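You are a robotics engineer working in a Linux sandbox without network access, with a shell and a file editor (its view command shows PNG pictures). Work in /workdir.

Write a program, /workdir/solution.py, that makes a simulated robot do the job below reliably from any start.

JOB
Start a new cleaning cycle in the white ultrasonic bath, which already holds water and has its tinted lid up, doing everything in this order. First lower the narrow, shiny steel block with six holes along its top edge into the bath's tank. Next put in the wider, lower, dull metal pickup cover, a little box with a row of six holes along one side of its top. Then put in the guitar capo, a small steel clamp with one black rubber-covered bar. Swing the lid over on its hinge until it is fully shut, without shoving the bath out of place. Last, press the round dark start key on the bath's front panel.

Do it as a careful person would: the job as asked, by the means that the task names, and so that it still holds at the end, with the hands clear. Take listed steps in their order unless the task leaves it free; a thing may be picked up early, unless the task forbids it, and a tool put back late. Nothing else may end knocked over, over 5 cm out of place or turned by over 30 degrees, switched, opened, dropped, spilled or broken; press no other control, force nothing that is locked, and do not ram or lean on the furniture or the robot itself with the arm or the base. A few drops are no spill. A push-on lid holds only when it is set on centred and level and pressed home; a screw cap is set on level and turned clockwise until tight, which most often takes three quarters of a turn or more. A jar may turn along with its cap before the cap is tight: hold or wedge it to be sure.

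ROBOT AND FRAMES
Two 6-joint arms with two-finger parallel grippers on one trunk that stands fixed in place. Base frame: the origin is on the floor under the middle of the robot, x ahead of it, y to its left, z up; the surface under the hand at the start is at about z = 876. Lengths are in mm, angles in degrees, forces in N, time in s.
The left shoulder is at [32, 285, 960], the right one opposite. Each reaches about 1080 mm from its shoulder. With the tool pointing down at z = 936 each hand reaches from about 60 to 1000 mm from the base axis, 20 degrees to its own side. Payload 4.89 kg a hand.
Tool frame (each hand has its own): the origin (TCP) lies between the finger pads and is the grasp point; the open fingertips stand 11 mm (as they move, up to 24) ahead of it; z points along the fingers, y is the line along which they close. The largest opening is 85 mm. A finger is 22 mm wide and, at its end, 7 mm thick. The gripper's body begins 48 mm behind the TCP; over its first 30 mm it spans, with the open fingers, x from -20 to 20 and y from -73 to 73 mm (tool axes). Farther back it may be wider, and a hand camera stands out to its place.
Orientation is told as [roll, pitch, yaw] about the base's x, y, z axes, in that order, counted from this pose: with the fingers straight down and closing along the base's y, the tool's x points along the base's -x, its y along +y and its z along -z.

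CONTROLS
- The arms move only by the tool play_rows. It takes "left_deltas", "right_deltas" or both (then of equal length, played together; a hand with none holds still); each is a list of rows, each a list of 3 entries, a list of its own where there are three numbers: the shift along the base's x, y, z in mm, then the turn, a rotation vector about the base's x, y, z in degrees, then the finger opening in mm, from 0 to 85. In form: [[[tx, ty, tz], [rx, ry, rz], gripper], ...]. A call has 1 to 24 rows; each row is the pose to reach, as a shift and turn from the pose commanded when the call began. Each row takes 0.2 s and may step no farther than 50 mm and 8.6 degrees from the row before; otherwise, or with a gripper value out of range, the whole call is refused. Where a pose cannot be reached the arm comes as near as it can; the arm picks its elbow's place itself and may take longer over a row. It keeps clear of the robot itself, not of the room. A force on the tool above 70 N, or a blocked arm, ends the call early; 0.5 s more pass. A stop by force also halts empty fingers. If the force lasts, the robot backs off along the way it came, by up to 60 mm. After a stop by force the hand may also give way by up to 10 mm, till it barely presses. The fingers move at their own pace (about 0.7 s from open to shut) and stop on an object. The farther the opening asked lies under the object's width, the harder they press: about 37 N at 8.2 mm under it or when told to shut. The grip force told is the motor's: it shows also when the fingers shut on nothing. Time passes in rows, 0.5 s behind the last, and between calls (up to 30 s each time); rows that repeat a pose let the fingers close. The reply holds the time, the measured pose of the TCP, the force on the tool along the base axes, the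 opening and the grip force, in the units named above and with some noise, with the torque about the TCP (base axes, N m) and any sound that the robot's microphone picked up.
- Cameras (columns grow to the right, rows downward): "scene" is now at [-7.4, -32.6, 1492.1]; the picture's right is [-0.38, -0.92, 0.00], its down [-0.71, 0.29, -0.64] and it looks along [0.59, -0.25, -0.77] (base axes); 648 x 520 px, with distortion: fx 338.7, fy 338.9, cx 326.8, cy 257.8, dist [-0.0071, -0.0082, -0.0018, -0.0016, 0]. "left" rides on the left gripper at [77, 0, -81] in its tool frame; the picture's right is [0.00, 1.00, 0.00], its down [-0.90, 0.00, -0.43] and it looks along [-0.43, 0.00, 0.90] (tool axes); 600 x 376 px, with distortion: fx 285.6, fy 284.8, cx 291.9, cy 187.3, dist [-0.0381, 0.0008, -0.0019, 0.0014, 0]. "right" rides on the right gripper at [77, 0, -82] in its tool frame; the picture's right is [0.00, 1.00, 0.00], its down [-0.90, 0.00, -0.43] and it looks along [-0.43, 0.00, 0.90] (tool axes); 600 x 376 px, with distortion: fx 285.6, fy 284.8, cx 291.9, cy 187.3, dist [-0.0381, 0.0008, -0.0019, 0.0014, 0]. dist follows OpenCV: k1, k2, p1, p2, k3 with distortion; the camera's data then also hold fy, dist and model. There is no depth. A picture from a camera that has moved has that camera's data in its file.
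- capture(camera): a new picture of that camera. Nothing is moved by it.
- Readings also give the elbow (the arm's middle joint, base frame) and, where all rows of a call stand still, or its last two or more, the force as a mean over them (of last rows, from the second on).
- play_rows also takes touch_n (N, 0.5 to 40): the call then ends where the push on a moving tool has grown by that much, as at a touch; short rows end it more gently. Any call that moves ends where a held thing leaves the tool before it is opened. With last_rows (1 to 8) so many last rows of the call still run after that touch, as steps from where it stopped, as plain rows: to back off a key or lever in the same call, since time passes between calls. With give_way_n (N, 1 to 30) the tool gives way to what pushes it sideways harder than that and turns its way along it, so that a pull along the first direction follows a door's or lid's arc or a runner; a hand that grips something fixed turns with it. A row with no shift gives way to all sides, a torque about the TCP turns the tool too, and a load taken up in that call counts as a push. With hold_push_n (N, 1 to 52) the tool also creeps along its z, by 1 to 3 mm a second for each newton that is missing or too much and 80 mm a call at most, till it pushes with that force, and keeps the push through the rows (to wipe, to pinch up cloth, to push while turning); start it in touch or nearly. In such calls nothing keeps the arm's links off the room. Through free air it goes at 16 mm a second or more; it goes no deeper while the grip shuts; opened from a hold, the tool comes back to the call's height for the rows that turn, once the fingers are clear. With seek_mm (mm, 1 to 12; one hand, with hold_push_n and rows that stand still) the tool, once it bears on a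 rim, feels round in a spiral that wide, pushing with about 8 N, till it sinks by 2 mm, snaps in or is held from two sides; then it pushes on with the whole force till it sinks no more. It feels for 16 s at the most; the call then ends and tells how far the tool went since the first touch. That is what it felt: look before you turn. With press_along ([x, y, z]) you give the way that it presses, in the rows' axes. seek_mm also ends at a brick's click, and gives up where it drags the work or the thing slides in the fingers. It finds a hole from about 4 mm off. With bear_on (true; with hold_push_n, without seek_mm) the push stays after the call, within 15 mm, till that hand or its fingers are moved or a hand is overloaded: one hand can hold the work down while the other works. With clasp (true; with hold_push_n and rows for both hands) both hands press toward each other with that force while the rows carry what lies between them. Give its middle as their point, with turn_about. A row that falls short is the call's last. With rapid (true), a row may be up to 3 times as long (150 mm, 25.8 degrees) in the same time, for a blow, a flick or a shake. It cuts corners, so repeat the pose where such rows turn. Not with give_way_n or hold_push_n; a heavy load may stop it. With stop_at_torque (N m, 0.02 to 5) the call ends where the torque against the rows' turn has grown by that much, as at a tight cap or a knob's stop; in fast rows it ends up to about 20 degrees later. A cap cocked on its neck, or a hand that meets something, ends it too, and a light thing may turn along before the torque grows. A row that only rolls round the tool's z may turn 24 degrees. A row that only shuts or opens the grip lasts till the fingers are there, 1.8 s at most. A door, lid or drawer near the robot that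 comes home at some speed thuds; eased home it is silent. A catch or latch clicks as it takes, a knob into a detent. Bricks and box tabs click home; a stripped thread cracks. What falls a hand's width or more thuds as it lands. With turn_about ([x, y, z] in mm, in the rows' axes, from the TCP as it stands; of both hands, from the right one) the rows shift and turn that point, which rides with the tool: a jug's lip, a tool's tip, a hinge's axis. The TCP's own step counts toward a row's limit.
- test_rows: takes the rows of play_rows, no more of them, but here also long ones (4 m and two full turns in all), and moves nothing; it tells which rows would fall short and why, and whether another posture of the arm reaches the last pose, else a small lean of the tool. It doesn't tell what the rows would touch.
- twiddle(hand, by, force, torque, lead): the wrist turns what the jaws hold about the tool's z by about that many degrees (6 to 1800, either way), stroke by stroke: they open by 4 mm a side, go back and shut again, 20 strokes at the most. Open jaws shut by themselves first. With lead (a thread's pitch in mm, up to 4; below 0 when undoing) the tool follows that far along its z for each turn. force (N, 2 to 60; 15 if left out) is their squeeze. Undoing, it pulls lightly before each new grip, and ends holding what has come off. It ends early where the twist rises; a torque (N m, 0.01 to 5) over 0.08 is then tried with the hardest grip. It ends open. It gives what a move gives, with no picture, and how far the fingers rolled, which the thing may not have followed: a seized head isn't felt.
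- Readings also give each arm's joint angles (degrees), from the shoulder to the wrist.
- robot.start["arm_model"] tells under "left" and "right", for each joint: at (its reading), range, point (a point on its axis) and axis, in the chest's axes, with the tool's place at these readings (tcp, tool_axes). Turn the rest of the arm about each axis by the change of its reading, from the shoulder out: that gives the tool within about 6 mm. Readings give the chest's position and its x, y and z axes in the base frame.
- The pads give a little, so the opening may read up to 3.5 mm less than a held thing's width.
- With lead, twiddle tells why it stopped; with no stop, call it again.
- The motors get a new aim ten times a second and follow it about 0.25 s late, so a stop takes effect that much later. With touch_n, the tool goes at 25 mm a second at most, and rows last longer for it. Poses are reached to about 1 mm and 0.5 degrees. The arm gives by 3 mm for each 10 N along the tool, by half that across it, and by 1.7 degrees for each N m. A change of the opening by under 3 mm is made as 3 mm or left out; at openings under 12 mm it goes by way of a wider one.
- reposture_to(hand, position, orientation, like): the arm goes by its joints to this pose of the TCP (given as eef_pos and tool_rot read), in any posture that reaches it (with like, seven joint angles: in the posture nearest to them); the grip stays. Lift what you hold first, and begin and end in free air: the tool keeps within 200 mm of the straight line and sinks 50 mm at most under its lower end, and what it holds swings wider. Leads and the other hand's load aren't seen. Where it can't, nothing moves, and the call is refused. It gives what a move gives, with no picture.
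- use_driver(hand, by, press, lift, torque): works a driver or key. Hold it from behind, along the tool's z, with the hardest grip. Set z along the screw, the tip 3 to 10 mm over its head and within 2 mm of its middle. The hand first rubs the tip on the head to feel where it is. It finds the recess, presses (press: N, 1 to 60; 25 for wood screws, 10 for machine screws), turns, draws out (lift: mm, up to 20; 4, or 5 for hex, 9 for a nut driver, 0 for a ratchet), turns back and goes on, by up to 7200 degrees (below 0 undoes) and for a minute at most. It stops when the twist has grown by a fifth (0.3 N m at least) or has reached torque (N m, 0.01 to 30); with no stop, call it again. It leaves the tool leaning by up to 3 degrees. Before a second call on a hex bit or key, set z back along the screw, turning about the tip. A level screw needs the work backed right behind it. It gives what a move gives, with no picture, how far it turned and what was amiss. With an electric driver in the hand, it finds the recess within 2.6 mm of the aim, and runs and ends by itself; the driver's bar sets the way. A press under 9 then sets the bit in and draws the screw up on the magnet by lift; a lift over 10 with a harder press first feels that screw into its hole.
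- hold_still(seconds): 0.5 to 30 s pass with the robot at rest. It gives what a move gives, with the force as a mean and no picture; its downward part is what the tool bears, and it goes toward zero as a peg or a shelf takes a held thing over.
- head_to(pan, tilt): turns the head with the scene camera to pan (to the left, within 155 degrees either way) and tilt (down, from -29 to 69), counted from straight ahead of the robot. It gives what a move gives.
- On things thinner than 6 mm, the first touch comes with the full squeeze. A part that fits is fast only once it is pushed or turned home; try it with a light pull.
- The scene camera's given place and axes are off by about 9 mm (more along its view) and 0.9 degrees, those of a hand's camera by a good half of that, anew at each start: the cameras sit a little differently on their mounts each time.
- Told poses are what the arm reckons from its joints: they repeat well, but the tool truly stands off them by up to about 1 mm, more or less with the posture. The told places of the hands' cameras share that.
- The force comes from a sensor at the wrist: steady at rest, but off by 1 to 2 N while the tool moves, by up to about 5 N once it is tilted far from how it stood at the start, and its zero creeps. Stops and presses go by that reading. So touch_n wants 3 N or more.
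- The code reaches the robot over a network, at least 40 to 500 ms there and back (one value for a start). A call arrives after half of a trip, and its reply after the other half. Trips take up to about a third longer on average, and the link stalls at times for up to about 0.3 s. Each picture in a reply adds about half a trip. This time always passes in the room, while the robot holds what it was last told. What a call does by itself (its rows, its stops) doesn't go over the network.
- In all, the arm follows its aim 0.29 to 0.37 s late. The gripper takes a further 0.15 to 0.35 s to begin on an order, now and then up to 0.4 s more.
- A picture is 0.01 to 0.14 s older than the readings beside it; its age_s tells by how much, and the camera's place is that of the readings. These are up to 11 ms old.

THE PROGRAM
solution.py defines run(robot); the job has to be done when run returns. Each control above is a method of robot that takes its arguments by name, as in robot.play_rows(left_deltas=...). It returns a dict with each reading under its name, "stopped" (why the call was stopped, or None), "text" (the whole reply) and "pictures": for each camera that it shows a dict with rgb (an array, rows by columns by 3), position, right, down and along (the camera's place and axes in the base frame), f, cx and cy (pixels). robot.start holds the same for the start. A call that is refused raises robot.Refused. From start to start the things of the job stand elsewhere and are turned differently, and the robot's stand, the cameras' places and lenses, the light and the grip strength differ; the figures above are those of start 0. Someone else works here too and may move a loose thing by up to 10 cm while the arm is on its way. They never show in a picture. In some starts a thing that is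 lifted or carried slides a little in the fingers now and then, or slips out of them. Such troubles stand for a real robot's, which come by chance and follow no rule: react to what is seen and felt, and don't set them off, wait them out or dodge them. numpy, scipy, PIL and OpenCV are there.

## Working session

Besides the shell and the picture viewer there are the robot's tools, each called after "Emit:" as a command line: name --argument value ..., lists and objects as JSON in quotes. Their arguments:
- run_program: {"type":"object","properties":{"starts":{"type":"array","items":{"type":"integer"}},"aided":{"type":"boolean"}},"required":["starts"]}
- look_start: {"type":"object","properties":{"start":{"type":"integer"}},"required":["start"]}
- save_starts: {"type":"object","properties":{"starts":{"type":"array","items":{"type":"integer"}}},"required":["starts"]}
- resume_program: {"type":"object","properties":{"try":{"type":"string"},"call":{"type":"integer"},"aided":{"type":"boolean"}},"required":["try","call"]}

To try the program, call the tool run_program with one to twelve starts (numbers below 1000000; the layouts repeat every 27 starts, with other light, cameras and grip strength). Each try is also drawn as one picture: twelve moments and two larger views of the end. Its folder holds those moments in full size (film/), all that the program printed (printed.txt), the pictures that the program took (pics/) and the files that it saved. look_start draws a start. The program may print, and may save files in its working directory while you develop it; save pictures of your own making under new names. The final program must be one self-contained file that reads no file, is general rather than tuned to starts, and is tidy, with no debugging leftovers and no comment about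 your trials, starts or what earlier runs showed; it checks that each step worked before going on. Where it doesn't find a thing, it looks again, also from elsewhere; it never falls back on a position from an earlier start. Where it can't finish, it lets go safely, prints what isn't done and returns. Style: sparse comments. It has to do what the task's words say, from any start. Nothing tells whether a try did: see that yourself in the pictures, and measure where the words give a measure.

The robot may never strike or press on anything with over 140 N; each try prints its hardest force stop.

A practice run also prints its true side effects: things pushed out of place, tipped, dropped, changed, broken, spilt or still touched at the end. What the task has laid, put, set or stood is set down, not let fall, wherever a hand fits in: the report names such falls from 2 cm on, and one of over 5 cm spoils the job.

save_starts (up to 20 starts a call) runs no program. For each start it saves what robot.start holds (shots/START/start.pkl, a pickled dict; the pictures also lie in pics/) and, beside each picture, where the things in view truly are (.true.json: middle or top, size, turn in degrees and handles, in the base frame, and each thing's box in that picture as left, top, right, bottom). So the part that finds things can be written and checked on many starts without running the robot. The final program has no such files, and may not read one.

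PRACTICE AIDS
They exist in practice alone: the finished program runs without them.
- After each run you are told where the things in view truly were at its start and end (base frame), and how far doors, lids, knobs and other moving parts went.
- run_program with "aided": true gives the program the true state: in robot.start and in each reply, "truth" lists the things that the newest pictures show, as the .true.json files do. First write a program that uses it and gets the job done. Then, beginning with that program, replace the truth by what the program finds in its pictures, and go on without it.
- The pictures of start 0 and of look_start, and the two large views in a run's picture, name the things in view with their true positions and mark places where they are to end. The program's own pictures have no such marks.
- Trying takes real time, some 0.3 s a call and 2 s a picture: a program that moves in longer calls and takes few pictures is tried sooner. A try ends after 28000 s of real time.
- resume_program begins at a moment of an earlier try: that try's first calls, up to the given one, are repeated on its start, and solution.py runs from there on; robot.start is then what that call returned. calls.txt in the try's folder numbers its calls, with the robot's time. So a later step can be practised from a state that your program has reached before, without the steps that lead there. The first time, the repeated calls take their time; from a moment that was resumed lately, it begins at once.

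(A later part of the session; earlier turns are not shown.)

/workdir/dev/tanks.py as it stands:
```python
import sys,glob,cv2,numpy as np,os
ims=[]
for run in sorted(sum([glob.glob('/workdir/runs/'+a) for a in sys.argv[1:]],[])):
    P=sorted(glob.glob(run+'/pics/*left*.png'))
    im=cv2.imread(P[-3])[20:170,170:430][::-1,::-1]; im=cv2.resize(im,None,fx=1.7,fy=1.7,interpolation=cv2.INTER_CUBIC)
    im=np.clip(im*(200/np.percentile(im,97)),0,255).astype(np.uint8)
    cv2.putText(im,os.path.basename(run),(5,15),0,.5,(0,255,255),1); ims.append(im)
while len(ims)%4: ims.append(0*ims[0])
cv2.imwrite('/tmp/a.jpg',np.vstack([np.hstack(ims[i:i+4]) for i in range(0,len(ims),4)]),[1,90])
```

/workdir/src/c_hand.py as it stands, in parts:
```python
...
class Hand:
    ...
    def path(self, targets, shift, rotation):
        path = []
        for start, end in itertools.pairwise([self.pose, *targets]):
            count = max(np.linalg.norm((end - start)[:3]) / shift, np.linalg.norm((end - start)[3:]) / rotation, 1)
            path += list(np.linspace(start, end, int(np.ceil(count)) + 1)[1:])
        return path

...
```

Emit:
run_program --starts '[526,527,528,529,530,531,533,534,535,536,537,538]'

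```text
start 526: the program ran to its end; ended at 364 s after 225 calls; force stops 0; side effects: none; picture: runs/032_start526/film.png
truly, at the start (base frame, mm): tremolo block middle [430.0, -119.0, 894.0], turned -147.0 degrees; ultrasonic bath middle [960.0, 40.0, 929.0], turned -90.0 degrees; pickup cover middle [486.0, 34.0, 885.0], turned 86.0 degrees; capo middle [497.0, -809.0, 885.0], turned -169.0 degrees; bath lid middle [1012.0, 40.0, 1052.0], turned to 75.0 degrees (shut 0.0, open 100.0); start key middle [892.0, -10.0, 902.0], slid to -0.0 (shut 0.0, open 2.0); guitar neck middle [630.0, -257.0, 891.0], turned 90.0 degrees; sixth tuning key middle [577.0, -52.0, 886.0], turned to -0.0 degrees (shut 0.0, open 360.0)
truly, at the end (base frame, mm): tremolo block middle [966.0, 89.0, 943.0], turned 180.0 degrees; ultrasonic bath middle [960.0, 39.0, 929.0], turned -90.0 degrees; bath lid middle [958.0, 39.0, 986.0], turned to -0.0 degrees (shut 0.0, open 100.0); start key middle [892.0, -11.0, 902.0], slid to -0.0 (shut 0.0, open 2.0); felt rubbing block middle [570.0, -660.0, 891.0], turned -10.0 degrees
truly, parts that move: bath lid turns from 0 (shut) to 100 (open) degrees: 75 at the start, -0 to 75 on the way, -0 at the end; start key slides from 0 (shut) to 2 (open) mm: -0 at the start, -0 to 1.5 on the way, -0 at the end; sixth tuning key turns from 0 (shut) to 360 (open) degrees: -0 at the start, -0 to -0 on the way, -0 at the end; fourth tuning key turns from 0 (shut) to 360 (open) degrees: -0 at the start, -0 to -0 on the way, -0 at the end; fifth tuning key turns from 0 (shut) to 360 (open) degrees: -0 at the start, -0 to -0 on the way, -0 at the end; third tuning key turns from 0 (shut) to 360 (open) degrees: 0 at the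 start, 0 to 0 on the way, 0 at the end; second tuning key turns from 0 (shut) to 360 (open) degrees: 0 at the start, 0 to 0 on the way, 0 at the end; first tuning key turns from 0 (shut) to 360 (open) degrees: 0 at the start, 0 to 0 on the way, 0 at the end
Trouble: the left hand was held up: it fell short.
The capo lies in the tank.
Done.

start 527: the program ran to its end; ended at 351 s after 199 calls; force stops 0; side effects: none; picture: runs/032_start527/film.png
truly, at the start (base frame, mm): tremolo block middle [336.0, -79.0, 894.0], turned 162.0 degrees; ultrasonic bath middle [910.0, 90.0, 929.0], turned -90.0 degrees; pickup cover middle [264.0, 278.0, 885.0], turned -114.0 degrees; capo middle [624.0, -843.0, 885.0], turned -90.0 degrees; bath lid middle [962.0, 90.0, 1052.0], turned to 75.0 degrees (shut 0.0, open 100.0); start key middle [842.0, 40.0, 902.0], slid to -0.0 (shut 0.0, open 2.0); guitar neck middle [580.0, -207.0, 891.0], turned 90.0 degrees; sixth tuning key middle [527.0, -2.0, 886.0], turned to -0.0 degrees (shut 0.0, open 360.0); fourth tuning key middle [527.0, 70.0, 886.0], turned to -0.0 degrees (shut 0.0, open 360.0); fifth tuning key middle [527.0, 34.0, 886.0], turned to -0.0 degrees (shut 0.0, open 360.0); jack soldering jig middle [700.0, -170.0, 891.0], turned -80.0 degrees
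truly, at the end (base frame, mm): tremolo block middle [914.0, 141.0, 943.0], turned 180.0 degrees; ultrasonic bath middle [910.0, 90.0, 929.0], turned -90.0 degrees; bath lid middle [908.0, 90.0, 986.0], turned to -0.0 degrees (shut 0.0, open 100.0); start key middle [842.0, 40.0, 902.0], slid to -0.0 (shut 0.0, open 2.0); felt rubbing block middle [520.0, -610.0, 891.0], turned -10.0 degrees; press ram middle [670.0, 400.0, 1012.0], slid to 0.0 (shut 0.0, open 24.0); press lever middle [734.0, 368.0, 1142.0], turned to -0.0 degrees (shut 0.0, open 110.0)
truly, parts that move: bath lid turns from 0 (shut) to 100 (open) degrees: 75 at the start, -0 to 75 on the way, -0 at the end; start key slides from 0 (shut) to 2 (open) mm: -0 at the start, -0 to 1.5 on the way, -0 at the end; sixth tuning key turns from 0 (shut) to 360 (open) degrees: -0 at the start, -0 to -0 on the way, -0 at the end; fourth tuning key turns from 0 (shut) to 360 (open) degrees: -0 at the start, -0 to -0 on the way, -0 at the end; fifth tuning key turns from 0 (shut) to 360 (open) degrees: -0 at the start, -0 to -0 on the way, -0 at the end; third tuning key turns from 0 (shut) to 360 (open) degrees: 0 at the start, 0 to 0 on the way, 0 at the end; second tuning key turns from 0 (shut) to 360 (open) degrees: 0 at the start, 0 to 0 on the way, 0 at the end; first tuning key turns from 0 (shut) to 360 (open) degrees: 0 at the start, 0 to 0 on the way, 0 at the end
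Done.

start 528: the program ran to its end; ended at 417 s after 205 calls; force stops 0; side effects: none; picture: runs/032_start528/film.png
truly, at the start (base frame, mm): tremolo block middle [301.0, -56.0, 894.0], turned 103.0 degrees; ultrasonic bath middle [947.0, 78.0, 929.0], turned -92.0 degrees; pickup cover middle [410.0, 332.0, 885.0], turned -43.0 degrees; capo middle [534.0, -720.0, 885.0], turned 172.0 degrees; bath lid middle [999.0, 76.0, 1052.0], turned to 74.8 degrees (shut 0.0, open 100.0); start key middle [877.0, 30.0, 902.0], slid to -0.0 (shut 0.0, open 2.0); guitar neck middle [630.0, -207.0, 891.0], turned 90.0 degrees; sixth tuning key middle [577.0, -2.0, 886.0], turned to -0.0 degrees (shut 0.0, open 360.0)
truly, at the end (base frame, mm): tremolo block middle [953.0, 129.0, 943.0], turned 178.0 degrees; ultrasonic bath middle [948.0, 78.0, 929.0], turned -92.0 degrees; bath lid middle [946.0, 78.0, 986.0], turned to -0.0 degrees (shut 0.0, open 100.0); start key middle [878.0, 30.0, 902.0], slid to -0.0 (shut 0.0, open 2.0); felt rubbing block middle [570.0, -610.0, 891.0], turned -10.0 degrees
truly, parts that move: bath lid turns from 0 (shut) to 100 (open) degrees: 74.8 at the start, -0 to 74.8 on the way, -0 at the end; start key slides from 0 (shut) to 2 (open) mm: -0 at the start, -0 to 1.5 on the way, -0 at the end; sixth tuning key turns from 0 (shut) to 360 (open) degrees: -0 at the start, -0 to -0 on the way, -0 at the end; capo jaw turns from 10 (shut) to -8 (open) degrees: -0 at the start, -0 to -0 on the way, -0 at the end; fourth tuning key turns from 0 (shut) to 360 (open) degrees: -0 at the start, -0 to -0 on the way, -0 at the end; fifth tuning key turns from 0 (shut) to 360 (open) degrees: -0 at the start,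 -0 to -0 on the way, -0 at the end; third tuning key turns from 0 (shut) to 360 (open) degrees: 0 at the start, 0 to 0 on the way, 0 at the end; second tuning key turns from 0 (shut) to 360 (open) degrees: 0 at the start, 0 to 0 on the way, 0 at the end
Done.

start 529: the program ran to its end; ended at 367 s after 210 calls; force stops 0; side effects: none; picture: runs/032_start529/film.png
truly, at the start (base frame, mm): tremolo block middle [400.0, 134.0, 894.0], turned 140.0 degrees; ultrasonic bath middle [910.0, 140.0, 929.0], turned -90.0 degrees; pickup cover middle [317.0, -30.0, 885.0], turned 81.0 degrees; capo middle [555.0, -653.0, 885.0], turned -175.0 degrees; bath lid middle [962.0, 140.0, 1052.0], turned to 75.0 degrees (shut 0.0, open 100.0); start key middle [842.0, 90.0, 902.0], slid to -0.0 (shut 0.0, open 2.0); press lever middle [734.0, 418.0, 1142.0], turned to -0.0 degrees (shut 0.0, open 110.0); press ram middle [670.0, 450.0, 1012.0], slid to 0.0 (shut 0.0, open 24.0); oiling tin middle [540.0, 250.0, 882.0], turned -90.0 degrees; fourth tuning key middle [527.0, 120.0, 886.0], turned to -0.0 degrees (shut 0.0, open 360.0); fret middle [680.0, 300.0, 900.0], slid to 0.0 (shut 0.0, open 2.0); fifth tuning key middle [527.0, 84.0, 886.0], turned to -0.0 degrees (shut 0.0, open 360.0); fretting test block middle [680.0, 300.0, 888.0], turned -90.0 degrees; third tuning key middle [633.0, 120.0, 886.0], turned to 0.0 degrees (shut 0.0, open 360.0); sixth tuning key middle [527.0, 48.0, 886.0], turned to -0.0 degrees (shut 0.0, open 360.0); second tuning key middle [633.0, 84.0, 886.0], turned to 0.0 degrees (shut 0.0, open 360.0)
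truly, at the end (base frame, mm): tremolo block middle [916.0, 191.0, 943.0], turned -179.0 degrees; ultrasonic bath middle [910.0, 140.0, 929.0], turned -90.0 degrees; bath lid middle [908.0, 140.0, 986.0], turned to -0.0 degrees (shut 0.0, open 100.0); start key middle [842.0, 90.0, 902.0], slid to -0.0 (shut 0.0, open 2.0); felt rubbing block middle [520.0, -560.0, 891.0], turned -10.0 degrees; press ram middle [670.0, 450.0, 1012.0], slid to 0.0 (shut 0.0, open 24.0); press lever middle [734.0, 418.0, 1142.0], turned to -0.0 degrees (shut 0.0, open 110.0)
truly, parts that move: bath lid turns from 0 (shut) to 100 (open) degrees: 75 at the start, -0 to 75 on the way, -0 at the end; start key slides from 0 (shut) to 2 (open) mm: -0 at the start, -0 to 1.5 on the way, -0 at the end; press lever turns from 0 (shut) to 110 (open) degrees: -0 at the start, -0 to -0 on the way, -0 at the end; press ram slides from 0 (shut) to 24 (open) mm: 0 at the start, 0 to 0 on the way, 0 at the end; fourth tuning key turns from 0 (shut) to 360 (open) degrees: -0 at the start, -0 to -0 on the way, -0 at the end; fret slides from 0 (shut) to 2 (open) mm: 0 at the start, 0 to 0 on the way, 0 at the end; fifth tuning key turns from 0 (shut) to 360 (open) degrees: -0 at the start, -0 to -0 on the way, -0 at the end; third tuning key turns from 0 (shut) to 360 (open) degrees: 0 at the start, 0 to 0 on the way, 0 at the end
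Trouble: the pickup cover slipped out of the fingers.
Done.

start 530: the program ran to its end; ended at 432 s after 235 calls; force stops 0; side effects: none; picture: runs/032_start530/film.png
truly, at the start (base frame, mm): tremolo block middle [281.0, -77.0, 894.0], turned 138.0 degrees; ultrasonic bath middle [910.0, 40.0, 929.0], turned -90.0 degrees; pickup cover middle [371.0, 139.0, 885.0], turned 70.0 degrees; capo middle [507.0, -749.0, 885.0], turned 170.0 degrees; bath lid middle [962.0, 40.0, 1052.0], turned to 75.0 degrees (shut 0.0, open 100.0); start key middle [842.0, -10.0, 902.0], slid to -0.0 (shut 0.0, open 2.0); oiling tin middle [540.0, 150.0, 882.0], turned -90.0 degrees; press lever middle [734.0, 318.0, 1142.0], turned to -0.0 degrees (shut 0.0, open 110.0); fourth tuning key middle [527.0, 20.0, 886.0], turned to -0.0 degrees (shut 0.0, open 360.0); fifth tuning key middle [527.0, -16.0, 886.0], turned to -0.0 degrees (shut 0.0, open 360.0); press ram middle [670.0, 350.0, 1012.0], slid to 0.0 (shut 0.0, open 24.0); sixth tuning key middle [527.0, -52.0, 886.0], turned to -0.0 degrees (shut 0.0, open 360.0); third tuning key middle [633.0, 20.0, 886.0], turned to 0.0 degrees (shut 0.0, open 360.0); fret middle [680.0, 200.0, 900.0], slid to 0.0 (shut 0.0, open 2.0); second tuning key middle [633.0, -16.0, 886.0], turned to 0.0 degrees (shut 0.0, open 360.0); fretting test block middle [680.0, 200.0, 888.0], turned -90.0 degrees
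truly, at the end (base frame, mm): tremolo block middle [916.0, 92.0, 943.0], turned 180.0 degrees; ultrasonic bath middle [910.0, 40.0, 929.0], turned -90.0 degrees; bath lid middle [908.0, 40.0, 986.0], turned to -0.0 degrees (shut 0.0, open 100.0); start key middle [842.0, -10.0, 902.0], slid to -0.0 (shut 0.0, open 2.0); felt rubbing block middle [520.0, -660.0, 891.0], turned -10.0 degrees; press ram middle [670.0, 350.0, 1012.0], slid to 0.0 (shut 0.0, open 24.0)
truly, parts that move: bath lid turns from 0 (shut) to 100 (open) degrees: 75 at the start, -0 to 75 on the way, -0 at the end; start key slides from 0 (shut) to 2 (open) mm: -0 at the start, -0 to 1.5 on the way, -0 at the end; press lever turns from 0 (shut) to 110 (open) degrees: -0 at the start, -0 to -0 on the way, -0 at the end; fourth tuning key turns from 0 (shut) to 360 (open) degrees: -0 at the start, -0 to -0 on the way, -0 at the end; fifth tuning key turns from 0 (shut) to 360 (open) degrees: -0 at the start, -0 to -0 on the way, -0 at the end; press ram slides from 0 (shut) to 24 (open) mm: 0 at the start, 0 to 0 on the way, 0 at the end; sixth tuning key turns from 0 (shut) to 360 (open) degrees: -0 at the start, -0 to -0 on the way, -0 at the end; third tuning key turns from 0 (shut) to 360 (open) degrees: 0 at the start, 0 to 0 on the way, 0 at the end
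Trouble: the pickup cover is not where it was.
Trouble: the pickup cover slipped out of the fingers.
Done.

start 531: the program ran to its end; ended at 325 s after 199 calls; force stops 0; side effects: none; picture: runs/032_start531/film.png
truly, at the start (base frame, mm): tremolo block middle [278.0, 31.0, 894.0], turned 121.0 degrees; ultrasonic bath middle [910.0, 40.0, 929.0], turned -90.0 degrees; pickup cover middle [365.0, -196.0, 885.0], turned 50.0 degrees; capo middle [496.0, -747.0, 885.0], turned -160.0 degrees; bath lid middle [962.0, 40.0, 1052.0], turned to 75.0 degrees (shut 0.0, open 100.0); start key middle [842.0, -10.0, 902.0], slid to -0.0 (shut 0.0, open 2.0); fourth tuning key middle [527.0, 20.0, 886.0], turned to -0.0 degrees (shut 0.0, open 360.0); oiling tin middle [540.0, 150.0, 882.0], turned -90.0 degrees; fifth tuning key middle [527.0, -16.0, 886.0], turned to -0.0 degrees (shut 0.0, open 360.0); sixth tuning key middle [527.0, -52.0, 886.0], turned to -0.0 degrees (shut 0.0, open 360.0); press lever middle [734.0, 318.0, 1142.0], turned to -0.0 degrees (shut 0.0, open 110.0); guitar neck middle [580.0, -257.0, 891.0], turned 90.0 degrees; third tuning key middle [633.0, 20.0, 886.0], turned to 0.0 degrees (shut 0.0, open 360.0)
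truly, at the end (base frame, mm): tremolo block middle [917.0, 90.0, 943.0], turned 180.0 degrees; ultrasonic bath middle [911.0, 40.0, 929.0], turned -90.0 degrees; bath lid middle [909.0, 40.0, 986.0], turned to -0.0 degrees (shut 0.0, open 100.0); start key middle [843.0, -11.0, 902.0], slid to -0.0 (shut 0.0, open 2.0); felt rubbing block middle [520.0, -660.0, 891.0], turned -10.0 degrees; press ram middle [670.0, 350.0, 1012.0], slid to 0.0 (shut 0.0, open 24.0)
truly, parts that move: bath lid turns from 0 (shut) to 100 (open) degrees: 75 at the start, -0 to 75 on the way, -0 at the end; start key slides from 0 (shut) to 2 (open) mm: -0 at the start, -0 to 1.5 on the way, -0 at the end; fourth tuning key turns from 0 (shut) to 360 (open) degrees: -0 at the start, -0 to -0 on the way, -0 at the end; fifth tuning key turns from 0 (shut) to 360 (open) degrees: -0 at the start, -0 to -0 on the way, -0 at the end; sixth tuning key turns from 0 (shut) to 360 (open) degrees: -0 at the start, -0 to -0 on the way, -0 at the end; press lever turns from 0 (shut) to 110 (open) degrees: -0 at the start, -0 to -0 on the way, -0 at the end; third tuning key turns from 0 (shut) to 360 (open) degrees: 0 at the start, 0 to 0 on the way, 0 at the end; capo jaw turns from 10 (shut) to -8 (open) degrees: -0 at the start, -0 to -0 on the way, -0 at the end
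Done.

start 533: the program ran to its end; ended at 359 s after 196 calls; force stops 0; side effects: none; picture: runs/032_start533/film.png
truly, at the start (base frame, mm): tremolo block middle [330.0, 133.0, 894.0], turned -96.0 degrees; ultrasonic bath middle [910.0, 140.0, 929.0], turned -90.0 degrees; pickup cover middle [439.0, -62.0, 885.0], turned 70.0 degrees; capo middle [624.0, -793.0, 885.0], turned -90.0 degrees; bath lid middle [962.0, 140.0, 1052.0], turned to 75.0 degrees (shut 0.0, open 100.0); start key middle [842.0, 90.0, 902.0], slid to -0.0 (shut 0.0, open 2.0); guitar neck middle [580.0, -157.0, 891.0], turned 90.0 degrees; fourth tuning key middle [527.0, 120.0, 886.0], turned to -0.0 degrees (shut 0.0, open 360.0); oiling tin middle [540.0, 250.0, 882.0], turned -90.0 degrees; fifth tuning key middle [527.0, 84.0, 886.0], turned to -0.0 degrees (shut 0.0, open 360.0); press lever middle [734.0, 418.0, 1142.0], turned to -0.0 degrees (shut 0.0, open 110.0); sixth tuning key middle [527.0, 48.0, 886.0], turned to -0.0 degrees (shut 0.0, open 360.0); third tuning key middle [633.0, 120.0, 886.0], turned to 0.0 degrees (shut 0.0, open 360.0); press ram middle [670.0, 450.0, 1012.0], slid to 0.0 (shut 0.0, open 24.0); second tuning key middle [633.0, 84.0, 886.0], turned to 0.0 degrees (shut 0.0, open 360.0); first tuning key middle [633.0, 48.0, 886.0], turned to 0.0 degrees (shut 0.0, open 360.0)
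truly, at the end (base frame, mm): tremolo block middle [917.0, 190.0, 943.0], turned 180.0 degrees; ultrasonic bath middle [911.0, 140.0, 929.0], turned -90.0 degrees; bath lid middle [909.0, 140.0, 986.0], turned to -0.0 degrees (shut 0.0, open 100.0); start key middle [843.0, 90.0, 902.0], slid to -0.0 (shut 0.0, open 2.0); felt rubbing block middle [520.0, -560.0, 891.0], turned -10.0 degrees; press ram middle [670.0, 450.0, 1012.0], slid to 0.0 (shut 0.0, open 24.0); press lever middle [734.0, 418.0, 1142.0], turned to -0.0 degrees (shut 0.0, open 110.0)
truly, parts that move: bath lid turns from 0 (shut) to 100 (open) degrees: 75 at the start, -0 to 75 on the way, -0 at the end; start key slides from 0 (shut) to 2 (open) mm: -0 at the start, -0 to 1.5 on the way, -0 at the end; fourth tuning key turns from 0 (shut) to 360 (open) degrees: -0 at the start, -0 to -0 on the way, -0 at the end; fifth tuning key turns from 0 (shut) to 360 (open) degrees: -0 at the start, -0 to -0 on the way, -0 at the end; press lever turns from 0 (shut) to 110 (open) degrees: -0 at the start, -0 to -0 on the way, -0 at the end; sixth tuning key turns from 0 (shut) to 360 (open) degrees: -0 at the start, -0 to -0 on the way, -0 at the end; third tuning key turns from 0 (shut) to 360 (open) degrees: 0 at the start, 0 to 0 on the way, 0 at the end; press ram slides from 0 (shut) to 24 (open) mm: 0 at the start, 0 to 0 on the way, 0 at the end
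Done.

start 534: the program ran to its end; ended at 458 s after 267 calls; force stops 0; side effects: none; picture: runs/032_start534/film.png
truly, at the start (base frame, mm): tremolo block middle [433.0, 63.0, 894.0], turned 24.0 degrees; ultrasonic bath middle [960.0, 90.0, 929.0], turned -90.0 degrees; pickup cover middle [373.0, -93.0, 885.0], turned 144.0 degrees; capo middle [534.0, -721.0, 885.0], turned -64.0 degrees; bath lid middle [1012.0, 90.0, 1052.0], turned to 75.0 degrees (shut 0.0, open 100.0); start key middle [892.0, 40.0, 902.0], slid to -0.0 (shut 0.0, open 2.0); fourth tuning key middle [577.0, 70.0, 886.0], turned to -0.0 degrees (shut 0.0, open 360.0); fifth tuning key middle [577.0, 34.0, 886.0], turned to -0.0 degrees (shut 0.0, open 360.0); sixth tuning key middle [577.0, -2.0, 886.0], turned to -0.0 degrees (shut 0.0, open 360.0); oiling tin middle [590.0, 200.0, 882.0], turned -90.0 degrees
truly, at the end (base frame, mm): ultrasonic bath middle [960.0, 90.0, 929.0], turned -90.0 degrees; bath lid middle [958.0, 90.0, 986.0], turned to -0.0 degrees (shut 0.0, open 100.0); start key middle [892.0, 40.0, 902.0], slid to -0.0 (shut 0.0, open 2.0); felt rubbing block middle [570.0, -610.0, 891.0], turned -10.0 degrees
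truly, parts that move: bath lid turns from 0 (shut) to 100 (open) degrees: 75 at the start, -0 to 75 on the way, -0 at the end; start key slides from 0 (shut) to 2 (open) mm: -0 at the start, -0 to 1.5 on the way, -0 at the end; fourth tuning key turns from 0 (shut) to 360 (open) degrees: -0 at the start, -0 to -0 on the way, -0 at the end; fifth tuning key turns from 0 (shut) to 360 (open) degrees: -0 at the start, -0 to -0 on the way, -0 at the end; sixth tuning key turns from 0 (shut) to 360 (open) degrees: -0 at the start, -0 to -0 on the way, -0 at the end; capo jaw turns from 10 (shut) to -8 (open) degrees: -0 at the start, -0 to 0.4 on the way, 0.4 at the end; third tuning key turns from 0 (shut) to 360 (open) degrees: 0 at the start, 0 to 0 on the way, 0 at the end; second tuning key turns from 0 (shut) to 360 (open) degrees: 0 at the start, 0 to 0 on the way, 0 at the end
Trouble: the steel block slipped out of the fingers.
Trouble: the steel block slipped out of the fingers.
Done.

start 535: the program ran to its end; ended at 327 s after 219 calls; force stops 0; side effects: none; picture: runs/032_start535/film.png
truly, at the start (base frame, mm): tremolo block middle [235.0, 366.0, 894.0], turned 111.0 degrees; ultrasonic bath middle [910.0, 390.0, 929.0], turned -90.0 degrees; pickup cover middle [293.0, 178.0, 885.0], turned -179.0 degrees; capo middle [401.0, -499.0, 885.0], turned -34.0 degrees; bath lid middle [962.0, 390.0, 1052.0], turned to 75.0 degrees (shut 0.0, open 100.0); start key middle [842.0, 340.0, 902.0], slid to -0.0 (shut 0.0, open 2.0); guitar neck middle [580.0, 93.0, 891.0], turned 90.0 degrees; press lever middle [734.0, 668.0, 1142.0], turned to -0.0 degrees (shut 0.0, open 110.0); fourth tuning key middle [527.0, 370.0, 886.0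], turned to -0.0 degrees (shut 0.0, open 360.0); oiling tin middle [540.0, 500.0, 882.0], turned -90.0 degrees; fifth tuning key middle [527.0, 334.0, 886.0], turned to -0.0 degrees (shut 0.0, open 360.0); press ram middle [670.0, 700.0, 1012.0], slid to 0.0 (shut 0.0, open 24.0); sixth tuning key middle [527.0, 298.0, 886.0], turned to -0.0 degrees (shut 0.0, open 360.0); felt rubbing block middle [520.0, -310.0, 891.0], turned -10.0 degrees
truly, at the end (base frame, mm): tremolo block middle [918.0, 439.0, 943.0], turned 0.0 degrees; ultrasonic bath middle [910.0, 390.0, 929.0], turned -90.0 degrees; capo middle [856.0, 394.0, 986.0], turned 6.0 degrees; bath lid middle [909.0, 390.0, 991.0], turned to 4.4 degrees (shut 0.0, open 100.0); start key middle [842.0, 340.0, 902.0], slid to -0.0 (shut 0.0, open 2.0); press lever middle [734.0, 668.0, 1142.0], turned to -0.0 degrees (shut 0.0, open 110.0); oiling tin middle [540.0, 500.0, 882.0], turned -90.0 degrees; guitar body middle [373.0, -764.0, 907.0], turned -90.0 degrees; press ram middle [670.0, 700.0, 1012.0], slid to 0.0 (shut 0.0, open 24.0); black wire middle [457.0, -817.0, 929.0]; brown wire middle [452.0, -835.0, 933.0]; earbud middle [600.0, -605.0, 886.0], turned -90.0 degrees; truss rod wrench middle [613.0, -496.0, 885.0], turned 177.0 degrees; vape pen middle [661.0, -520.0, 931.0], turned -85.0 degrees; fourth tuning key middle [527.0, 370.0, 886.0], turned to -0.0 degrees (shut 0.0, open 360.0); guitar pick middle [604.0, -627.0, 880.0], turned -90.0 degrees
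truly, parts that move: bath lid turns from 0 (shut) to 100 (open) degrees: 75 at the start, 4.4 to 75 on the way, 4.4 at the end; start key slides from 0 (shut) to 2 (open) mm: -0 at the start, -0 to -0 on the way, -0 at the end; press lever turns from 0 (shut) to 110 (open) degrees: -0 at the start, -0 to -0 on the way, -0 at the end; fourth tuning key turns from 0 (shut) to 360 (open) degrees: -0 at the start, -0 to -0 on the way, -0 at the end; fifth tuning key turns from 0 (shut) to 360 (open) degrees: -0 at the start, -0 to -0 on the way, -0 at the end; press ram slides from 0 (shut) to 24 (open) mm: 0 at the start, 0 to 0 on the way, 0 at the end; sixth tuning key turns from 0 (shut) to 360 (open) degrees: -0 at the start, -0 to -0 on the way, -0 at the end; capo jaw turns from 10 (shut) to -8 (open) degrees: -0 at the start, -0 to 0.6 on the way, 0.6 at the end
Trouble: the capo slipped out of the fingers.
The capo lies in the tank.
Trouble: the lid is not shut.
Trouble: the lid is not shut.
Trouble: the lid is not shut.
Trouble: the lid is not shut.
Not done: shutting the lid, pressing the start key.

start 536: the program ran to its end; ended at 330 s after 197 calls; force stops 0; side effects: none; picture: runs/032_start536/film.png
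truly, at the start (base frame, mm): tremolo block middle [262.0, 12.0, 894.0], turned 110.0 degrees; ultrasonic bath middle [910.0, 40.0, 929.0], turned -90.0 degrees; pickup cover middle [469.0, 11.0, 885.0], turned 46.0 degrees; capo middle [624.0, -780.0, 885.0], turned 98.0 degrees; bath lid middle [962.0, 40.0, 1052.0], turned to 75.0 degrees (shut 0.0, open 100.0); start key middle [842.0, -10.0, 902.0], slid to -0.0 (shut 0.0, open 2.0); press lever middle [734.0, 318.0, 1142.0], turned to -0.0 degrees (shut 0.0, open 110.0); oiling tin middle [540.0, 150.0, 882.0], turned -90.0 degrees; press ram middle [670.0, 350.0, 1012.0], slid to 0.0 (shut 0.0, open 24.0); fourth tuning key middle [527.0, 20.0, 886.0], turned to -0.0 degrees (shut 0.0, open 360.0); fifth tuning key middle [527.0, -16.0, 886.0], turned to -0.0 degrees (shut 0.0, open 360.0); fret middle [680.0, 200.0, 900.0], slid to 0.0 (shut 0.0, open 2.0); sixth tuning key middle [527.0, -52.0, 886.0], turned to -0.0 degrees (shut 0.0, open 360.0); guitar neck middle [580.0, -257.0, 891.0], turned 90.0 degrees; third tuning key middle [633.0, 20.0, 886.0], turned to 0.0 degrees (shut 0.0, open 360.0); fretting test block middle [680.0, 200.0, 888.0], turned -90.0 degrees
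truly, at the end (base frame, mm): tremolo block middle [915.0, 89.0, 943.0], turned -180.0 degrees; ultrasonic bath middle [910.0, 40.0, 929.0], turned -90.0 degrees; bath lid middle [909.0, 40.0, 986.0], turned to -0.0 degrees (shut 0.0, open 100.0); start key middle [842.0, -10.0, 902.0], slid to -0.0 (shut 0.0, open 2.0); felt rubbing block middle [520.0, -660.0, 891.0], turned -10.0 degrees; press ram middle [670.0, 350.0, 1012.0], slid to 0.0 (shut 0.0, open 24.0)
truly, parts that move: bath lid turns from 0 (shut) to 100 (open) degrees: 75 at the start, -0 to 75 on the way, -0 at the end; start key slides from 0 (shut) to 2 (open) mm: -0 at the start, -0 to 1.5 on the way, -0 at the end; press lever turns from 0 (shut) to 110 (open) degrees: -0 at the start, -0 to -0 on the way, -0 at the end; press ram slides from 0 (shut) to 24 (open) mm: 0 at the start, 0 to 0 on the way, 0 at the end; fourth tuning key turns from 0 (shut) to 360 (open) degrees: -0 at the start, -0 to -0 on the way, -0 at the end; fifth tuning key turns from 0 (shut) to 360 (open) degrees: -0 at the start, -0 to -0 on the way, -0 at the end; fret slides from 0 (shut) to 2 (open) mm: 0 at the start, 0 to 0 on the way, 0 at the end; sixth tuning key turns from 0 (shut) to 360 (open) degrees: -0 at the start, -0 to -0 on the way, -0 at the end
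Done.

start 537: the program ran to its end; ended at 360 s after 228 calls; force stops 0; side effects: none; picture: runs/032_start537/film.png
truly, at the start (base frame, mm): tremolo block middle [359.0, -204.0, 894.0], turned -85.0 degrees; ultrasonic bath middle [910.0, 40.0, 929.0], turned -90.0 degrees; pickup cover middle [262.0, 16.0, 885.0], turned 156.0 degrees; capo middle [624.0, -893.0, 885.0], turned -90.0 degrees; bath lid middle [962.0, 40.0, 1052.0], turned to 75.0 degrees (shut 0.0, open 100.0); start key middle [842.0, -10.0, 902.0], slid to -0.0 (shut 0.0, open 2.0); oiling tin middle [540.0, 150.0, 882.0], turned -90.0 degrees; fourth tuning key middle [527.0, 20.0, 886.0], turned to -0.0 degrees (shut 0.0, open 360.0); press lever middle [734.0, 318.0, 1142.0], turned to -0.0 degrees (shut 0.0, open 110.0); fifth tuning key middle [527.0, -16.0, 886.0], turned to -0.0 degrees (shut 0.0, open 360.0); sixth tuning key middle [527.0, -52.0, 886.0], turned to -0.0 degrees (shut 0.0, open 360.0); press ram middle [670.0, 350.0, 1012.0], slid to 0.0 (shut 0.0, open 24.0); third tuning key middle [633.0, 20.0, 886.0], turned to 0.0 degrees (shut 0.0, open 360.0); fret middle [680.0, 200.0, 900.0], slid to 0.0 (shut 0.0, open 2.0); second tuning key middle [633.0, -16.0, 886.0], turned to 0.0 degrees (shut 0.0, open 360.0); fretting test block middle [680.0, 200.0, 888.0], turned -90.0 degrees
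truly, at the end (base frame, mm): tremolo block middle [915.0, 93.0, 943.0], turned 0.0 degrees; ultrasonic bath middle [910.0, 40.0, 929.0], turned -90.0 degrees; bath lid middle [908.0, 40.0, 986.0], turned to -0.0 degrees (shut 0.0, open 100.0); start key middle [842.0, -10.0, 902.0], slid to -0.0 (shut 0.0, open 2.0); felt rubbing block middle [520.0, -660.0, 891.0], turned -10.0 degrees; press ram middle [670.0, 350.0, 1012.0], slid to 0.0 (shut 0.0, open 24.0)
truly, parts that move: bath lid turns from 0 (shut) to 100 (open) degrees: 75 at the start, -0 to 75 on the way, -0 at the end; start key slides from 0 (shut) to 2 (open) mm: -0 at the start, -0 to 1.5 on the way, -0 at the end; fourth tuning key turns from 0 (shut) to 360 (open) degrees: -0 at the start, -0 to -0 on the way, -0 at the end; press lever turns from 0 (shut) to 110 (open) degrees: -0 at the start, -0 to -0 on the way, -0 at the end; fifth tuning key turns from 0 (shut) to 360 (open) degrees: -0 at the start, -0 to -0 on the way, -0 at the end; sixth tuning key turns from 0 (shut) to 360 (open) degrees: -0 at the start, -0 to -0 on the way, -0 at the end; press ram slides from 0 (shut) to 24 (open) mm: 0 at the start, 0 to 0 on the way, 0 at the end; third tuning key turns from 0 (shut) to 360 (open) degrees: 0 at the start, 0 to 0 on the way, 0 at the end
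Done.

start 538: the program ran to its end; ended at 417 s after 238 calls; force stops 0; side effects: none; picture: runs/032_start538/film.png
truly, at the start (base frame, mm): tremolo block middle [275.0, 15.0, 894.0], turned -25.0 degrees; ultrasonic bath middle [910.0, 90.0, 929.0], turned -90.0 degrees; pickup cover middle [467.0, -30.0, 885.0], turned -103.0 degrees; capo middle [671.0, -695.0, 885.0], turned 173.0 degrees; bath lid middle [962.0, 90.0, 1052.0], turned to 75.0 degrees (shut 0.0, open 100.0); start key middle [842.0, 40.0, 902.0], slid to -0.0 (shut 0.0, open 2.0); fourth tuning key middle [527.0, 70.0, 886.0], turned to -0.0 degrees (shut 0.0, open 360.0); sixth tuning key middle [527.0, -2.0, 886.0], turned to -0.0 degrees (shut 0.0, open 360.0); fifth tuning key middle [527.0, 34.0, 886.0], turned to -0.0 degrees (shut 0.0, open 360.0)
truly, at the end (base frame, mm): tremolo block middle [916.0, 140.0, 943.0], turned 0.0 degrees; ultrasonic bath middle [910.0, 90.0, 929.0], turned -90.0 degrees; bath lid middle [908.0, 90.0, 986.0], turned to -0.0 degrees (shut 0.0, open 100.0); start key middle [842.0, 40.0, 902.0], slid to -0.0 (shut 0.0, open 2.0); felt rubbing block middle [520.0, -610.0, 891.0], turned -10.0 degrees; press ram middle [670.0, 400.0, 1012.0], slid to 0.0 (shut 0.0, open 24.0); press lever middle [734.0, 368.0, 1142.0], turned to -0.0 degrees (shut 0.0, open 110.0)
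truly, parts that move: bath lid turns from 0 (shut) to 100 (open) degrees: 75 at the start, -0 to 75 on the way, -0 at the end; start key slides from 0 (shut) to 2 (open) mm: -0 at the start, -0 to 1.5 on the way, -0 at the end; fourth tuning key turns from 0 (shut) to 360 (open) degrees: -0 at the start, -0 to -0 on the way, -0 at the end; sixth tuning key turns from 0 (shut) to 360 (open) degrees: -0 at the start, -0 to -0 on the way, -0 at the end; fifth tuning key turns from 0 (shut) to 360 (open) degrees: -0 at the start, -0 to -0 on the way, -0 at the end; third tuning key turns from 0 (shut) to 360 (open) degrees: 0 at the start, 0 to 0 on the way, 0 at the end; second tuning key turns from 0 (shut) to 360 (open) degrees: 0 at the start, 0 to 0 on the way, 0 at the end; first tuning key turns from 0 (shut) to 360 (open) degrees: 0 at the start, 0 to 0 on the way, 0 at the end
Trouble: the grip on the pickup cover missed.
Trouble: the pickup cover slipped out of the fingers.
Done.
```

```bash
cd /workdir; python dev/tanks.py '032*'; cp /tmp/a.jpg /tmp/tanks032.jpg; ls runs/032_start535/pics/*left.png | tail -16 | xargs -n1 basename | tr '\n' ' '; ls runs/032_start526/pics/*left.png | tail -9 | xargs -n1 basename | tr '\n' ' '; echo; sed -n 160,192p runs/032_start535/calls.txt | tr '\n' ';'; echo; sed -n 165,200p runs/032_start526/calls.txt | tr '\n' ';'; python - <<'E'
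import cv2,numpy as np,glob,os
P=sorted(glob.glob('runs/032_start535/pics/*left.png'))[-14:-6]
ims=[]
for p in P:
    im=cv2.imread(p)[::-1,::-1].copy(); im=cv2.resize(im,None,fx=.75,fy=.75,interpolation=cv2.INTER_AREA); cv2.putText(im,os.path.basename(p),(5,15),0,.5,(0,255,255),1); ims.append(im)
cv2.imwrite('/tmp/b.jpg',np.vstack([np.hstack(ims[:4]),np.hstack(ims[4:])]))
E
```

```text
194_left.png 196_left.png 199_left.png 210_left.png 216_left.png 218_left.png 220_left.png 223_left.png 226_left.png 236_left.png 239_left.png 241_left.png 244_left.png 247_left.png 250_left.png 252_left.png 194_left.png 203_left.png 215_left.png 217_left.png 219_left.png 222_left.png 225_left.png 241_left.png 244_left.png 
160 238.9 s play_rows;161 240.0 s play_rows;162 240.0 s capture;163 241.3 s play_rows;164 241.4 s capture;165 242.7 s play_rows;166 242.7 s capture;167 249.6 s test_rows;168 253.0 s play_rows;169 253.1 s capture;170 254.7 s play_rows;171 257.2 s play_rows;172 259.8 s play_rows;173 260.7 s play_rows;174 262.5 s play_rows;175 264.0 s play_rows;176 269.1 s play_rows;177 269.9 s play_rows;178 269.9 s capture;179 272.0 s play_rows;180 273.1 s play_rows;181 275.5 s play_rows;182 275.6 s test_rows;183 277.4 s play_rows;184 277.5 s capture;185 278.8 s play_rows;186 278.8 s capture;187 280.1 s play_rows;188 280.2 s capture;189 283.8 s play_rows;190 283.8 s capture;191 285.7 s play_rows;192 287.2 s play_rows;
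165 265.4 s play_rows;166 266.4 s play_rows;167 268.2 s play_rows;168 269.9 s play_rows;169 273.7 s play_rows;170 273.9 s capture;171 276.6 s play_rows;172 279.3 s play_rows;173 281.3 s play_rows;174 284.0 s play_rows;175 285.9 s play_rows;176 287.3 s play_rows;177 290.1 s play_rows;178 290.3 s test_rows;179 290.4 s test_rows;180 292.5 s play_rows;181 292.7 s capture;182 294.2 s play_rows;183 294.4 s capture;184 295.9 s play_rows;185 296.1 s capture;186 299.6 s play_rows;187 299.8 s capture;188 301.9 s play_rows;189 303.6 s play_rows;190 303.7 s capture;191 304.2 s test_rows;192 304.4 s test_rows;193 304.5 s test_rows;194 304.7 s test_rows;195 304.9 s test_rows;196 305.2 s test_rows;197 305.4 s test_rows;198 307.8 s play_rows;199 311.1 s play_rows;200 316.3 s play_rows;
```

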